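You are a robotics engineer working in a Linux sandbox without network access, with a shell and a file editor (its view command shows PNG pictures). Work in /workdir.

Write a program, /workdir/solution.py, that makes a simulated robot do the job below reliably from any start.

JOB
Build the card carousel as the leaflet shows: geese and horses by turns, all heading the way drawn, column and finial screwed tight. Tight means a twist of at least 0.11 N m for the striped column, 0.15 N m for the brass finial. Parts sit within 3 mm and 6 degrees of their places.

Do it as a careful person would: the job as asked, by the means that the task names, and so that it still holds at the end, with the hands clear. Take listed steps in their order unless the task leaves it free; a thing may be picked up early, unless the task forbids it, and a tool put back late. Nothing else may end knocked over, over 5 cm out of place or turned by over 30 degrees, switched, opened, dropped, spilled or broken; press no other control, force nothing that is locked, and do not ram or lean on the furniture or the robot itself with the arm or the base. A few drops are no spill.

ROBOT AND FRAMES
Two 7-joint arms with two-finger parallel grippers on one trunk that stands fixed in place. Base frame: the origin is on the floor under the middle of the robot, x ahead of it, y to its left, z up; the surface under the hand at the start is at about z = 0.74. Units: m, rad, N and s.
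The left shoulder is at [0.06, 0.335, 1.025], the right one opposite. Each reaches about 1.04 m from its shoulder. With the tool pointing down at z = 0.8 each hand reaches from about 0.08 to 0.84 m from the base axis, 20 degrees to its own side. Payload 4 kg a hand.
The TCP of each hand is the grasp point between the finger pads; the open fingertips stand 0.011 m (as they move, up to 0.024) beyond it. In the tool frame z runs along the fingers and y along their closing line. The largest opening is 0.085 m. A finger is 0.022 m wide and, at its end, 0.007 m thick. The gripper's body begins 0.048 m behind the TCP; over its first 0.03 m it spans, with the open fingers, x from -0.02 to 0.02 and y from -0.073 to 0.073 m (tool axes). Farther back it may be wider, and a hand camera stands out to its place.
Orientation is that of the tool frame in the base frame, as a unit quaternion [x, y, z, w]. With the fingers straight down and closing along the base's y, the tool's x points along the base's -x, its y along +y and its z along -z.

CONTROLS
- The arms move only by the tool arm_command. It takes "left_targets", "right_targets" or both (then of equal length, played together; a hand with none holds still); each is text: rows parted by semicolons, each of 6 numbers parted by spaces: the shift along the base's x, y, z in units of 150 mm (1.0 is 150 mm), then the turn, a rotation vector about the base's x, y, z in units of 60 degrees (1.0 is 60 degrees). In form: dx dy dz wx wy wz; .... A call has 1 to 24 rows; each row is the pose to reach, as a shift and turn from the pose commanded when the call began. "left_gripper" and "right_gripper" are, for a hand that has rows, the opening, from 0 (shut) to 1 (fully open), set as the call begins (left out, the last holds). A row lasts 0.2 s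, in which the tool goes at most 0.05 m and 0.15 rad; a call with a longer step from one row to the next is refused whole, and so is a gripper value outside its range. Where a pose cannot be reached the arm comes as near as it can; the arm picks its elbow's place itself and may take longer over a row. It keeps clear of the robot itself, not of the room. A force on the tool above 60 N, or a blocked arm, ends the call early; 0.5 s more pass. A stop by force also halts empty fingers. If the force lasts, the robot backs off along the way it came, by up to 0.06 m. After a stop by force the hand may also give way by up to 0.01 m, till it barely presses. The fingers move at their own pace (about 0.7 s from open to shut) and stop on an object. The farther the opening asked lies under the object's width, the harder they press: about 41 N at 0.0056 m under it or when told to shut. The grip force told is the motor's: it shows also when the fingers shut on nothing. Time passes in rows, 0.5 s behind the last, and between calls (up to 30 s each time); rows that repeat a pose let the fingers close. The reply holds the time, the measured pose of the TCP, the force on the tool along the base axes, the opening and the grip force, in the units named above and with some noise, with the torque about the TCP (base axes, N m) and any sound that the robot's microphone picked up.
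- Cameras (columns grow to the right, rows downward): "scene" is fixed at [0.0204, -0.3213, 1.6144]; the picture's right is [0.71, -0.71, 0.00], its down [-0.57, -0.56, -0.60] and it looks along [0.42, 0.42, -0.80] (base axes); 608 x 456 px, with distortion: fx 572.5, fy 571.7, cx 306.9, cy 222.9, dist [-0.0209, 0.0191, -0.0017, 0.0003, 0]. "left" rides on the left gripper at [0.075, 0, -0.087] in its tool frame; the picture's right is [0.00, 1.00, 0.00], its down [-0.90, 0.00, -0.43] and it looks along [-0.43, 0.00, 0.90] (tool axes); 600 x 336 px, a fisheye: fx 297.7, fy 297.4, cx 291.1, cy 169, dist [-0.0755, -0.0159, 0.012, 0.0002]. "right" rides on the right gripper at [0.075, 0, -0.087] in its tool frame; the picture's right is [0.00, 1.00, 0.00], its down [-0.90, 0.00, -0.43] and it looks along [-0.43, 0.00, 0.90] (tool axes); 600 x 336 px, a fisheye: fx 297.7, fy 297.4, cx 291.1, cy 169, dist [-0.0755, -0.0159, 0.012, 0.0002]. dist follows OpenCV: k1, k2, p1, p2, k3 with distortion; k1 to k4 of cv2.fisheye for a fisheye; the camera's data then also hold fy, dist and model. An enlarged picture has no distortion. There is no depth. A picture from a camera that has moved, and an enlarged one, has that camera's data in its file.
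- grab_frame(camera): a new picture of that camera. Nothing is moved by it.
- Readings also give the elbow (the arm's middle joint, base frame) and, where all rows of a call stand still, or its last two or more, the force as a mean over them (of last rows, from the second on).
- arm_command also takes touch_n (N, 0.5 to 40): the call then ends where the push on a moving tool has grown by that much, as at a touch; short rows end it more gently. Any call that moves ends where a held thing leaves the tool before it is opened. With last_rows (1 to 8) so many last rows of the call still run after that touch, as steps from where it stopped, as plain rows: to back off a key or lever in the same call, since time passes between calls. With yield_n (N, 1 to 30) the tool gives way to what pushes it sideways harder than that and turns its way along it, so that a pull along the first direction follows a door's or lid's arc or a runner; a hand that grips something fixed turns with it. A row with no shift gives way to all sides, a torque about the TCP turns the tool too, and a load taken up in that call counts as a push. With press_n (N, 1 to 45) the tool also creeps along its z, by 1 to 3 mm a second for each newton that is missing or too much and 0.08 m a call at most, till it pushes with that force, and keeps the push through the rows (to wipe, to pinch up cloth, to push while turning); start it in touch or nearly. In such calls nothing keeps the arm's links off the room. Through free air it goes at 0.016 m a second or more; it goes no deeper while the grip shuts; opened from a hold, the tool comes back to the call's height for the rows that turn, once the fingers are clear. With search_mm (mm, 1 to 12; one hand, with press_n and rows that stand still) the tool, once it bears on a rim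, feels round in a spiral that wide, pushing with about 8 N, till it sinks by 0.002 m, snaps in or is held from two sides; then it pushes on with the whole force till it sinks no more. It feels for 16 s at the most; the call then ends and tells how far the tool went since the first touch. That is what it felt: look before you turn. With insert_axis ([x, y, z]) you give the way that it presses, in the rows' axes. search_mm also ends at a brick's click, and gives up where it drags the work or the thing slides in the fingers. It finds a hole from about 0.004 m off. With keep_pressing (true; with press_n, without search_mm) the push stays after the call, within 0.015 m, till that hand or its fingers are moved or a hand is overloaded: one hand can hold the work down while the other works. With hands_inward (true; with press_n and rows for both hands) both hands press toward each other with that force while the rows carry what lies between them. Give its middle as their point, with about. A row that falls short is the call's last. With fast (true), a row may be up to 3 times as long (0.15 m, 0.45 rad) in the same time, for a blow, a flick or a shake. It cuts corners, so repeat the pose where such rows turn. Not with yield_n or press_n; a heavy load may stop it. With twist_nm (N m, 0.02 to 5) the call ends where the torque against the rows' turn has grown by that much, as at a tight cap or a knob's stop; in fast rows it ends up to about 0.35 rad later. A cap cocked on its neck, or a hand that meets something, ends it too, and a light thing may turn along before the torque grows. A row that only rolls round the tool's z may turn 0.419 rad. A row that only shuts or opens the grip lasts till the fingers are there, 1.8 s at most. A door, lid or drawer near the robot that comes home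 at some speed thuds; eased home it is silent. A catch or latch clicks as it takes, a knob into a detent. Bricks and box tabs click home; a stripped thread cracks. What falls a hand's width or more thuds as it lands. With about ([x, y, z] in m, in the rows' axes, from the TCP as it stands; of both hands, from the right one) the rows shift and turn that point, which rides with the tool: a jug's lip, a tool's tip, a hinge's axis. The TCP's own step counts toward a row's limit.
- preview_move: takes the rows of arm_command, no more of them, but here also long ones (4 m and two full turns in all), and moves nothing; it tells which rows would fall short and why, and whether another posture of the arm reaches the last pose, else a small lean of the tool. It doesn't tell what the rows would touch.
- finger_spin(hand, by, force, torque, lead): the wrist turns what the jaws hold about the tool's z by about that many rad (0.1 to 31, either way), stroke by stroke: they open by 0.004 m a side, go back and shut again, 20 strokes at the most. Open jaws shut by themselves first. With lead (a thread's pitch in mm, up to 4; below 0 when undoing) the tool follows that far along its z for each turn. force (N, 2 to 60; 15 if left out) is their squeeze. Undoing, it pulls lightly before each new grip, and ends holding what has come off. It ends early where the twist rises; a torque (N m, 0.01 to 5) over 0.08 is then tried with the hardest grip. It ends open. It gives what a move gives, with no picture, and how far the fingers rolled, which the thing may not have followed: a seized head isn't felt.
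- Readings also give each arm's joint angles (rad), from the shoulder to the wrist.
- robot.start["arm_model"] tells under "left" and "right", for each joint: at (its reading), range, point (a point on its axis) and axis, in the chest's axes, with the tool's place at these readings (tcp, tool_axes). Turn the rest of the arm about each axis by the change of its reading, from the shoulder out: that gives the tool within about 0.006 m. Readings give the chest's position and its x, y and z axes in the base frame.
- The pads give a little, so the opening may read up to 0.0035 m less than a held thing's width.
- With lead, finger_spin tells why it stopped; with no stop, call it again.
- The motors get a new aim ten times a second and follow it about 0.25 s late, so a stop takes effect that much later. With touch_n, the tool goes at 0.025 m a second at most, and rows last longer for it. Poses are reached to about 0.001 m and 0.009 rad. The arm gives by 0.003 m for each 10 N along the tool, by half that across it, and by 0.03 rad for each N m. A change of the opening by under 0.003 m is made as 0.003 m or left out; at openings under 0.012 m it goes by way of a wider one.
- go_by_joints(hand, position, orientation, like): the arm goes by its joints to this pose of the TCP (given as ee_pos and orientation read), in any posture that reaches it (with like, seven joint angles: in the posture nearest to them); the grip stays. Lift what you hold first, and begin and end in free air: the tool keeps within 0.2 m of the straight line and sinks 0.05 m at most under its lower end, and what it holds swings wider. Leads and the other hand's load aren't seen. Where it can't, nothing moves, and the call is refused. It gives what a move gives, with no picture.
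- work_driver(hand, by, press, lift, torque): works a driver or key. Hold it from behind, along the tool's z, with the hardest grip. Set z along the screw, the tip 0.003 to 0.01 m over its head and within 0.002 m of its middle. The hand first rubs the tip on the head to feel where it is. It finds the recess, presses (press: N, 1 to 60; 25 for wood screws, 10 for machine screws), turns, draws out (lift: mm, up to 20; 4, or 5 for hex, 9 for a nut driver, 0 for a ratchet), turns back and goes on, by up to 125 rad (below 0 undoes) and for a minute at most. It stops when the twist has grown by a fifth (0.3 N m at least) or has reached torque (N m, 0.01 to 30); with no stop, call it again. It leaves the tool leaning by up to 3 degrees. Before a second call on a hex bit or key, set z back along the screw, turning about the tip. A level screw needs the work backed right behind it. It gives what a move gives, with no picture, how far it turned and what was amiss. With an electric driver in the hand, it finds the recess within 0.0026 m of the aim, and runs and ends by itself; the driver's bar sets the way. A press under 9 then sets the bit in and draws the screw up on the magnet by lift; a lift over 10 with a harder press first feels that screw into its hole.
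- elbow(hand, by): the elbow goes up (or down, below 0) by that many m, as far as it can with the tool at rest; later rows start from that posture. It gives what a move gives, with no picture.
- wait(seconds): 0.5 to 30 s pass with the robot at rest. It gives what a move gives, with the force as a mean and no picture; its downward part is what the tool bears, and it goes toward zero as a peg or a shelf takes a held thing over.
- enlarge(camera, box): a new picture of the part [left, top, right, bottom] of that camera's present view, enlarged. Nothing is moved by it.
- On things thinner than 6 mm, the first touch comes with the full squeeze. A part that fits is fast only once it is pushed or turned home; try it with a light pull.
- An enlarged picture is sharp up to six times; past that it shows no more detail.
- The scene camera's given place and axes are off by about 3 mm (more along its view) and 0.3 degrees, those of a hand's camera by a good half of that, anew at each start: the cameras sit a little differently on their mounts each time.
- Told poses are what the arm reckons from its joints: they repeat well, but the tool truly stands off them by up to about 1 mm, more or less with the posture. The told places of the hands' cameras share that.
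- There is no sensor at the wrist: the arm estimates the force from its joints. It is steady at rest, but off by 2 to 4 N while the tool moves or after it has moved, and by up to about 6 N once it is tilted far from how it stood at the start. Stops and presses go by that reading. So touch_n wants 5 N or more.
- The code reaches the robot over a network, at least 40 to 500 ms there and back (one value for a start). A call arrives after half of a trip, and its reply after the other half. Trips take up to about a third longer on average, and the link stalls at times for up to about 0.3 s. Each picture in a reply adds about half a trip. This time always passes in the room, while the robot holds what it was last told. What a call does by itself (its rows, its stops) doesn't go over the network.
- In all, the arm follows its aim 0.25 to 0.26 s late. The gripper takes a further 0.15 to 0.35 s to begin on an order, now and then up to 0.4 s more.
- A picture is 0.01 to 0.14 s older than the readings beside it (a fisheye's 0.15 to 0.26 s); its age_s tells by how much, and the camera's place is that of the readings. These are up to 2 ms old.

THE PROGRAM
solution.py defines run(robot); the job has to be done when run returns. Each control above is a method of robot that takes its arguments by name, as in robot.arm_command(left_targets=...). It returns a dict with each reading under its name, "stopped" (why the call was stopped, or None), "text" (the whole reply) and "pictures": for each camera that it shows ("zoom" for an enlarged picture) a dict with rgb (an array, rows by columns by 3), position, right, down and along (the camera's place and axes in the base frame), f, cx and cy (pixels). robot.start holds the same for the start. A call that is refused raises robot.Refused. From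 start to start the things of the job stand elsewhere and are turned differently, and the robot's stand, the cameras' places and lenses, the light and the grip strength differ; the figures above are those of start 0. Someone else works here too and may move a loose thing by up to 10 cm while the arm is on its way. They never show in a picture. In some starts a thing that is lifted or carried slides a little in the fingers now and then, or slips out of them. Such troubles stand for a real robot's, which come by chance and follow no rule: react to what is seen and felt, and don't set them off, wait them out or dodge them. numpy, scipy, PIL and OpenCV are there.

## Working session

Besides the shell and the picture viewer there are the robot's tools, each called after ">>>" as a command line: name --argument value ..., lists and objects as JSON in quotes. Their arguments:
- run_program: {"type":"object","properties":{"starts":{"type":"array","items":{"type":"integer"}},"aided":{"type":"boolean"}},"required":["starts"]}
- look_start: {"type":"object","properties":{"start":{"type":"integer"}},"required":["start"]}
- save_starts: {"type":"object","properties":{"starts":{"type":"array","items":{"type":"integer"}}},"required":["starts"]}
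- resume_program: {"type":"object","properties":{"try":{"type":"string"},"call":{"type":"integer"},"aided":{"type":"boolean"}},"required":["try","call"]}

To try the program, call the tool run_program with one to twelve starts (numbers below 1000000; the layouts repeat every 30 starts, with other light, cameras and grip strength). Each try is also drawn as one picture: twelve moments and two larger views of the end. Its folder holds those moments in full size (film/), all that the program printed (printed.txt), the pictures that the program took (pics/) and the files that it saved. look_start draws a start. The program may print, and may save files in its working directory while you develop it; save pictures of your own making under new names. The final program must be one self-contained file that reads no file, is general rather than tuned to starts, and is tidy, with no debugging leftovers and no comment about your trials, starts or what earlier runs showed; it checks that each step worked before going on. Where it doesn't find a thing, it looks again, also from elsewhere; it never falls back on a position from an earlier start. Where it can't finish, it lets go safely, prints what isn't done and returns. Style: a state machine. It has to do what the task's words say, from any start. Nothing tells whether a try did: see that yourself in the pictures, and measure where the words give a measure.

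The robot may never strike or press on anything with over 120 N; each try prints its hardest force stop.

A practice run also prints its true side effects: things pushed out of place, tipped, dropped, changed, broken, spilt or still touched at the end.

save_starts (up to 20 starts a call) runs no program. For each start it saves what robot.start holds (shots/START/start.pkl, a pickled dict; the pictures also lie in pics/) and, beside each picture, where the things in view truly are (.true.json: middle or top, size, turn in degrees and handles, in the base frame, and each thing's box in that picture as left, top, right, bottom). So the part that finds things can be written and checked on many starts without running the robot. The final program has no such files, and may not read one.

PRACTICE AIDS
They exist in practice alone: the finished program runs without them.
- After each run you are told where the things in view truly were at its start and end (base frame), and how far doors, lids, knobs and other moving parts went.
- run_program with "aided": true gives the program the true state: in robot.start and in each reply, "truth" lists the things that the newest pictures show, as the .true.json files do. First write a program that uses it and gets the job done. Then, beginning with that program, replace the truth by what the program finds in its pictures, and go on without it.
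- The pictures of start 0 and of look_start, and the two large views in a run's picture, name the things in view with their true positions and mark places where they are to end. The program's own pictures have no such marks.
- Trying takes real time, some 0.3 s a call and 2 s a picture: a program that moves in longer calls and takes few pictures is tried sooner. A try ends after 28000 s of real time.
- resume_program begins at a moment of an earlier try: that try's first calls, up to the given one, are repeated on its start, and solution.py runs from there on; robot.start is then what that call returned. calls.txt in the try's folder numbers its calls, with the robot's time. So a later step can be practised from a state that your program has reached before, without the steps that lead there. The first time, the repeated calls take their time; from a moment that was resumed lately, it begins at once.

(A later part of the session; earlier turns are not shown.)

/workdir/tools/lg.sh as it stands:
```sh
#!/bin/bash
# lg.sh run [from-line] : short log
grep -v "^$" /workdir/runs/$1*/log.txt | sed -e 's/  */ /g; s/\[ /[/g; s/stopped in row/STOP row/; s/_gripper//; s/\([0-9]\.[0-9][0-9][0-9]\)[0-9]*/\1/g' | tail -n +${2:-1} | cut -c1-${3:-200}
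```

```bash
cd /workdir; ls runs/035_start46 | grep -v '^f[0-9]' | grep -v '^state' | head -20; ls runs/035_start46/film | head -20; tools/lg.sh 035_start46 1 170 | head -120
```

```text
calls.txt
film
film.png
log.txt
pics
printed.txt
solution.py
truth2.pkl
views1.pkl
views2.pkl
00_0s.png
01_38s.png
02_65s.png
03_102s.png
04_156s.png
05_229s.png
06_290s.png
07_404s.png
08_554s.png
09_722s.png
10_806s.png
11_925s.png
[0 0s] == SURVEY washer 0 t=0
[1 1s] l {'left': 1.0} p [436.6 144.2 1085.2] F [0. 0. -0.1] Tz 0.00 w 85.3 g 0 
[12 13s] r {'right': 1.0} p [299.9 -450.3 1069.8] F [-0.6 0.9 0.2] Tz 0.04 w 85.3 g 0 
[21 26s] mat [449. -29. 749.] 1 leaflet [729. -49. 740.] 4 base [505. -29. 780.]; washer [337. 103. 759.]; deck [323. 235. 762.]; column [635. 183. 760.]; goose [561. -25
[21 26s] == CALIBRATE washer 0 t=32
[24 32s] f001_washer_calibrate sup 1.00 p [502.8 -30.1 752.5] d [-2.2 -1.1 3.5] loc [-2.2 -1.1 3.5] rot [-0. -0.3 0. ]
[26 34s] f002_washer_calibrate sup 0.99 p [502.7 -31.2 752.5] d [-2.3 -2.2 3.5] loc [-2.3 -2.2 3.5] rot [0.1 -0.2 0. ]
[28 36s] f003_washer_calibrate sup 1.00 p [503. -29.9 752.4] d [-2. -0.9 3.4] loc [-2. -0.9 3.4] rot [0. -0.2 0. ]
[30 39s] f004_washer_calibrate sup 1.00 p [502.7 -29.7 752.6] d [-2.3 -0.7 3.6] loc [-2.3 -0.7 3.6] rot [-0. 0.1 0. ]
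[32 41s] f005_washer_calibrate sup 1.00 p [502.5 -29.1 752. ] d [-2.5 -0.1 3. ] loc [-2.5 -0.1 3. ] rot [-0. 0.3 0. ]
[34 43s] f006_washer_calibrate sup 0.99 p [502.2 -29. 752.2] d [-2.8 -0. 3.2] loc [-2.8 -0. 3.2] rot [-0.2 0.1 0. ]
[37 49s] f007_washer_calibrate sup 0.99 p [503.6 -30.3 748.6] d [0.9 -0.3 -0.4] loc [0.9 -0.3 -0.4] rot [0.1 -0.2 0. ]
[39 51s] f008_washer_calibrate sup 0.98 p [504.2 -31.3 748.6] d [1.5 -1.3 -0.4] loc [1.5 -1.3 -0.4] rot [0. -0.1 0. ]
[41 53s] f009_washer_calibrate sup 1.00 p [503.6 -31.3 748. ] d [0.9 -1.3 -1. ] loc [0.9 -1.3 -1. ] rot [-0.1 0. 0. ]
[43 55s] f010_washer_calibrate sup 1.00 p [504.1 -31.5 748.6] d [1.4 -1.5 -0.4] loc [1.4 -1.5 -0.4] rot [-0.2 0.3 0. ]
[45 57s] f011_washer_calibrate sup 1.00 p [503.3 -31.9 748.5] d [0.6 -1.9 -0.5] loc [0.6 -1.9 -0.5] rot [-0.2 0.3 0. ]
[47 60s] f012_washer_calibrate sup 0.99 p [503.2 -30.9 748.8] d [0.5 -1. -0.2] loc [0.5 -1. -0.2] rot [0.3 0. 0. ]
[47 65s] mat [449. -29. 749.] 1 leaflet [729. -47. 740.] 4 base [505. -29. 780.]; washer [337. 103. 759.]; deck [325. 235. 762.]; column [635. 183. 760.]; goose [563. -33
[47 65s] == PICK washer 0 t=78
[49 70s] f013_washer_measure sup 1.00 p [336.6 101.6 757. ] d [-0.4 -1.4 0. ] loc [-0.4 -1.4 0. ] rot [0. 0. 0.]
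[49 70s] plan 0.19 w32 right z [0.0, 0.0, -1.0] x [0.26, 0.97, 0.0]
[51 74s] r {'right': 0.517} p [337.4 101.5 808.5] F [1.5 -0.5 -0.9] Tz 0.01 w 44.0 g 0 
[52 74s] f014_washer_measure sup 1.00 p [337. 102.2 757. ] d [0.4 0.6 0. ] loc [0.4 0.6 0. ] rot [0. 0. 0.]
[54 76s] r {'touch_n': 10} p [336.5 102.1 780.2] F [0.4 0.8 -0.4] Tz 0.07 w 44.0 g 0 
[55 79s] r {'right': 0.0} p [336.6 101.9 780.5] F [0.3 -0.2 1. ] Tz -0.06 w 30.5 g 27 
[56 82s] == MOUNT washer 0 t=98
[58 85s] f015_washer_locate_carousel sup 1.00 p [503.8 -31. 0. ] d [-1.2 -2. 0. ] loc [-1.2 -2. 0. ] rot [0. 0. 0.]
[59 86s] f016_washer_measure_mouth sup 1.00 p [502.9 -30.7 812. ] d [-0.8 0.3 0. ] loc [-0.7 0.5 0. ] rot [0. 0. 0.]
[61 88s] f017_washer_load sup 1.00 p [503.4 -31. 836.2] d [0.1 -0.7 -0.4] loc [-0.1 -0.7 -0.4] rot [-0.4 0.2 0. ]
[62 89s] glance foot [503.37, -31.0, 836.3]
[63 91s] r {'touch_n': 9} p [502.7 -30.1 843.9] F [0.2 1.1 -0.1] Tz 0.05 w 30.5 g 27 
[64 92s] glance foot [502.73, -30.46, 819.53]
[65 93s] r {'touch_n': 9} p [502.8 -31. 839.3] F [1.1 1. 0.3] Tz 0.04 w 30.5 g 27 
[66 94s] glance foot [502.97, -31.33, 815.21]
[67 96s] r {'touch_n': 9} p [503.4 -30.1 844.1] F [1. 1.2 0. ] Tz -0.02 w 30.5 g 27 
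[68 96s] glance foot [502.98, -30.63, 820.02]
[69 98s] r {'touch_n': 9} p [503.2 -29.8 837.7] F [-0.1 0.2 -0.5] Tz 0.06 w 30.5 g 27 
[70 99s] glance foot [503.1, -30.25, 813.63]
[71 106s] r {'touch_n': 6} p [503.3 -30.1 814.3] F [-0.7 -1.4 -0.6] Tz 0.12 w 30.5 g 27 
[72 115s] r {'touch_n': 6} p [503.2 -30.3 792.8] F [-0.4 -0.5 0.2] Tz 0.08 w 30.5 g 27 STOP row 19 (right hand): the force on the tool changed by as much as was asked; th
[73 117s] r {'right': 0.517} p [503.1 -30.3 792.8] F [-0.3 -0.1 -0.3] Tz 0.10 w 44.5 g 0 
[74 118s] == CHECK washer 0 t=120
[76 120s] f018_washer_locate_carousel sup 0.74 p [503.5 -31. 0. ] d [0.6 -0.3 0. ] loc [0.6 -0.3 0. ] rot [0. 0. 0.]
[77 121s] f019_washer_check sup 0.95 p [502.6 -30. 769. ] d [-0.9 1. 0. ] loc [-0.6 1.2 0. ] rot [0.4 0.1 0. ]
[77 121s] == PICK deck 1 t=123
[77 121s] truth []
[80 126s] f020_deck_measure sup 0.96 p [324.7 237.5 749. ] d [-0.3 2.5 0. ] loc [2. 1.6 0. ] rot [0. 0. -0.4]
[80 126s] plan 0.30 w30 right z [0.13, 0.12, -0.98] x [0.73, 0.66, 0.17]
[83 132s] r {'right': 0.494} p [322.3 235.3 823.7] F [1.3 -1.1 -0.3] Tz 0.00 w 41.3 g 0 
[84 132s] f021_deck_measure sup 1.00 p [326. 237.1 749. ] d [1.3 -0.4 0. ] loc [0.4 -1.3 0. ] rot [0. 0. -0.2]
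[86 134s] r {'touch_n': 10} p [323.7 235.2 785.8] F [-0.8 -1.1 0.4] Tz 0.12 w 41.3 g 0 
[87 135s] r {'right': 0.0} p [323.8 235.2 785.9] F [-0.1 -1.3 0.6] Tz 0.02 w 28.8 g 27 
[88 138s] == MOUNT deck 1 t=145
[90 142s] f022_deck_locate_carousel sup 0.95 p [503.6 -30.9 0. ] d [0.1 0.1 0. ] loc [0.1 0.1 0. ] rot [0. 0. 0.]
[91 143s] f023_deck_measure_mouth sup 1.00 p [503.6 -30.2 812. ] d [0.1 0.7 0. ] loc [-0.1 0.7 0. ] rot [0. 0. 0.]
[94 146s] f024_deck_load sup 1.00 p [503.7 -30.5 837.1] d [0.2 -0.1 0. ] loc [0.2 -0.1 0. ] rot [-0. 0. -0.]
[95 147s] glance foot [503.65, -30.28, 837.02]
[96 148s] r {'touch_n': 9} p [500.5 -28.6 856.5] F [1.4 -0.4 0.3] Tz -0.02 w 28.8 g 27 
[97 149s] glance foot [502.89, -30.24, 819.33]
[98 150s] r {'touch_n': 9} p [501.6 -28.6 851.9] F [0.7 0.3 -0.5] Tz 0.07 w 28.8 g 27 
[99 151s] glance foot [504.38, -30.06, 815.13]
[100 152s] r {'touch_n': 9} p [501.3 -28.5 856.9] F [0.2 0.7 -1.1] Tz -0.19 w 28.8 g 27 
[101 153s] glance foot [504.02, -30.29, 819.73]
[102 155s] r {'touch_n': 9} p [501. -28.2 851.9] F [-0.9 0.3 -0.8] Tz 0.02 w 28.8 g 26 
[103 155s] glance foot [503.61, -29.89, 814.83]
[104 163s] r {'touch_n': 6} p [501.1 -28.8 835. ] F [-0.2 -0.9 1. ] Tz -0.03 w 28.8 g 27 STOP row 16 (right hand): the force on the tool changed by as much as was asked; 
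[105 175s] r {'touch_n': 8} p [501. -28.4 809.7] F [-1.2 -1.7 1. ] Tz 0.15 w 28.8 g 27 STOP row 23 (right hand): the force on the tool changed by as much as was asked; th
[106 177s] r {'right': 0.494} p [501. -28.3 809.7] F [-1.4 -0.7 0.2] Tz 0.15 w 42.0 g 0 
[107 177s] == CHECK deck 1 t=170
[109 180s] f025_deck_locate_carousel sup 0.95 p [503.4 -30.3 0. ] d [-0.2 -0.1 0. ] loc [-0.2 -0.2 0. ] rot [0. 0. -0.9]
[110 180s] f026_deck_check sup 0.97 p [503.5 -30.3 773. ] d [0.1 0. 0. ] loc [0.1 0. 0. ] rot [-0.1 -0.1 0. ]
[110 181s] == PICK column 2 t=172
[110 181s] truth [('dec', 786, 0)]
[113 187s] f027_column_measure sup 0.84 p [644.8 245.7 755.3] d [-0.4 -2. 0.3] loc [-0.3 -0.1 2. ] rot [0.9 -0.1 -0.4]
[113 187s] plan 0.92 w30 right z [-0.0, 0.73, -0.68] x [0.23, 0.67, 0.71]
[116 193s] r {'right': 0.494} p [635.9 175.8 822.2] F [-2. -2. 1.7] Tz -0.18 w 42.0 g 0 
[117 194s] f028_column_measure sup 0.84 p [645.8 244.7 755.4] d [1. -1. 0.1] loc [-0.1 1.2 0.9] rot [-0.6 0.1 -0.1]
[119 196s] r {'touch_n': 10} p [636.7 175. 769.5] F [0.5 -1.7 0.7] Tz 0.14 w 42.0 g 0 
[120 198s] r {'right': 0.0} p [636.6 175.1 770. ] F [0.1 -1.7 0.7] Tz 0.13 w 29.5 g 27 
[121 200s] == RELAY column 2 t=197
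[125 208s] f029_column_load sup 0.90 p [421.2 -121.7 771.5] d [0.5 -0.6 -0.6] loc [0.8 0.1 -0.6] rot [0.3 -0.2 0.3]
[127 212s] r {'touch_n': 6} p [414.8 -104.3 819.1] F [0.7 2.1 -0.4] Tz -0.24 w 29.5 g 27 STOP row 10 (right hand): the force on the tool changed by as much as was asked; 
[128 214s] r {'right': 0.494} p [414.8 -104.3 819. ] F [0.6 1.8 -0.7] Tz -0.24 w 42.5 g 0 
[129 216s] == PICK column 2 t=211
[129 216s] truth [('dec', 786, 0)]
[131 217s] f030_column_measure sup 0.79 p [419.7 -118.7 749. ] d [-0.9 0.8 0. ] loc [-0.9 0.8 0. ] rot [0. 0. 0.]
[131 218s] plan 0.09 w30 right z [0.0, 0.0, -1.0] x [-0.26, 0.97, 0.0]
[133 219s] r {'right': 0.494} p [419.3 -118.8 926.7] F [0.7 -0.3 -0.2] Tz 0.06 w 42.5 g 0 
[134 220s] f031_column_measure sup 0.79 p [419.9 -118.7 749. ] d [0.2 -0. 0. ] loc [0.2 -0. 0. ] rot [0. 0. 0.]
[136 223s] r {'touch_n': 10} p [420. -118.8 838.9] F [2.5 -0.9 0.4] Tz 0.10 w 42.5 g 0 
[137 226s] r {'right': 0.0} p [419.9 -118.8 839. ] F [2.3 -0.7 0.6] Tz 0.10 w 29.5 g 27 
[138 228s] == MOUNT column 2 t=225
[140 234s] f032_column_locate_carousel sup 0.94 p [503.3 -30.1 0. ] d [-0.1 0.2 0. ] loc [-0.2 0.2 0. ] rot [0. 0. 0.]
[141 234s] f033_column_measure_mouth sup 0.83 p [503.3 -31.1 812. ] d [0.1 -1. 0. ] loc [0.7 0.7 0. ] rot [0. 0. 0.]
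[143 236s] f034_column_load sup 0.87 p [501.9 -31.1 836.3] d [-0.4 -0.2 -0.8] loc [0.4 -0.1 -0.8] rot [-0.3 0. 0. ]
[144 237s] glance foot [501.85, -31.07, 836.42]
[145 238s] r {'touch_n': 9} p [504. -30.9 910.5] F [0.8 0.7 -1. ] Tz 0.14 w 29.5 g 27 
[146 239s] glance foot [503.48, -31.14, 819.71]
[147 241s] r {'touch_n': 9} p [504.4 -31.2 905.8] F [1.3 0.1 -1.4] Tz 0.11 w 29.5 g 27 
[148 242s] glance foot [503.8, -31.37, 814.89]
[149 246s] r {'touch_n': 6} p [503.6 -30.8 894.1] F [-1.2 0.2 0. ] Tz 0.11 w 29.5 g 26 STOP row 13 (right hand): the force on the tool changed by as much as was asked; th
[150 248s] r {'right': 0.494} p [503.7 -30.8 894.1] F [-0.5 0.3 -0.2] Tz 0.09 w 42.5 g 0 
[151 249s] == SCREW column 2 t=241
[153 253s] r {'right': 0.494} p [502.9 -30.8 981.3] F [0.7 0.1 -1.6] Tz -0.02 w 42.5 g 0 [('l base', -89.0), ('column', -14.0), ('finial', 55.0)]
[154 254s] f035_column_measure sup 0.70 p [503.1 -30.4 803. ] d [-0.2 0.6 0. ] loc [-0.3 -0.6 0. ] rot [0. 0. 0.]
[156 257s] r {'touch_n': 10} p [503.1 -31. 893.8] F [-0.1 0. -0.6] Tz 0.19 w 42.5 g 0 [('l base', -89.0), ('column', -14.0), ('finial', 55.0)]
[157 260s] r {'right': 0.0} p [503.4 -30.7 894.1] F [1.2 1.6 0. ] Tz 0.17 w 29.5 g 27 [('l base', -89.0), ('column', -14.0), ('finial', 55.0)]
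[158 275s] r {'press_n': 6.0, 'twist_nm': 0.25} p [503.1 -30.3 893.5] F [-2.3 -0.9 6.2] Tz 0.01 w 29.5 g 27 [('l base', -89.0), ('column', 156.0), ('finial', 55.0)]
[159 277s] r {'right': 0.494} p [503.1 -30.3 893.5] F [-1.3 -1.1 -0.6] Tz -0.01 w 42.5 g 0 [('l base', -89.0), ('column', 156.0), ('finial', 55.0)]
[162 282s] r {'right': 0.0} p [503.6 -30.5 894.3] F [0.7 -0.1 1.3] Tz 0.02 w 30.0 g 27 [('l base', -89.0), ('column', 156.0), ('finial', 55.0)]
[163 296s] r {'press_n': 6.0, 'twist_nm': 0.25} p [503.7 -30.4 893.8] F [-0.2 -1. 5.6] Tz 0.05 w 30.0 g 27 [('l base', -89.0), ('column', -33.0), ('finial', 55.0)]
[164 298s] r {'right': 0.494} p [503.6 -30.4 893.8] F [0.5 -0.7 0.7] Tz 0.04 w 41.5 g 0 [('l base', -89.0), ('column', -33.0), ('finial', 55.0)]
[167 303s] r {'right': 0.0} p [503.2 -30.2 894.7] F [3.6 1.7 2.2] Tz -0.04 w 29.3 g 27 [('l base', -89.0), ('column', -33.0), ('finial', 55.0)]
[168 318s] r {'press_n': 6.0, 'twist_nm': 0.25} p [503.7 -30.9 894.2] F [3. 0.8 5. ] Tz -0.06 w 29.3 g 26 [('l base', -89.0), ('column', 137.0), ('finial', 55.0)]
[169 320s] r {'right': 0.494} p [503.7 -30.9 894.1] F [1. -0.1 -0.2] Tz -0.08 w 42.5 g 0 [('l base', -89.0), ('column', 137.0), ('finial', 55.0)]
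[172 326s] r {'right': 0.0} p [503.5 -30.5 894. ] F [0. -0.5 0.3] Tz -0.16 w 30.0 g 27 [('l base', -89.0), ('column', 137.0), ('finial', 55.0)]
[173 343s] r {'press_n': 6.0, 'twist_nm': 0.25} p [503.5 -30.3 893.6] F [0.5 -1.3 -0.9] Tz -0.08 w 30.0 g 27 STOP row 20 (right hand): the torque grew by the amount asked
[174 347s] r {'press_n': 6.0} p [503.6 -30.2 893.5] F [-1.8 -2.6 7.6] Tz -0.06 w 30.0 g 27 [('l base', -89.0), ('column', -33.0), ('finial', 55.0)]
[175 349s] r {'right': 0.494} p [503.6 -30.2 893.5] F [0.3 -1.6 0.3] Tz -0.07 w 41.5 g 0 [('l base', -89.0), ('column', -33.0), ('finial', 55.0)]
[178 354s] r {'right': 0.0} p [503.5 -30.1 893.1] F [1.1 0.5 0.1] Tz -0.06 w 29.5 g 26 [('l base', -89.0), ('column', -33.0), ('finial', 55.0)]
```

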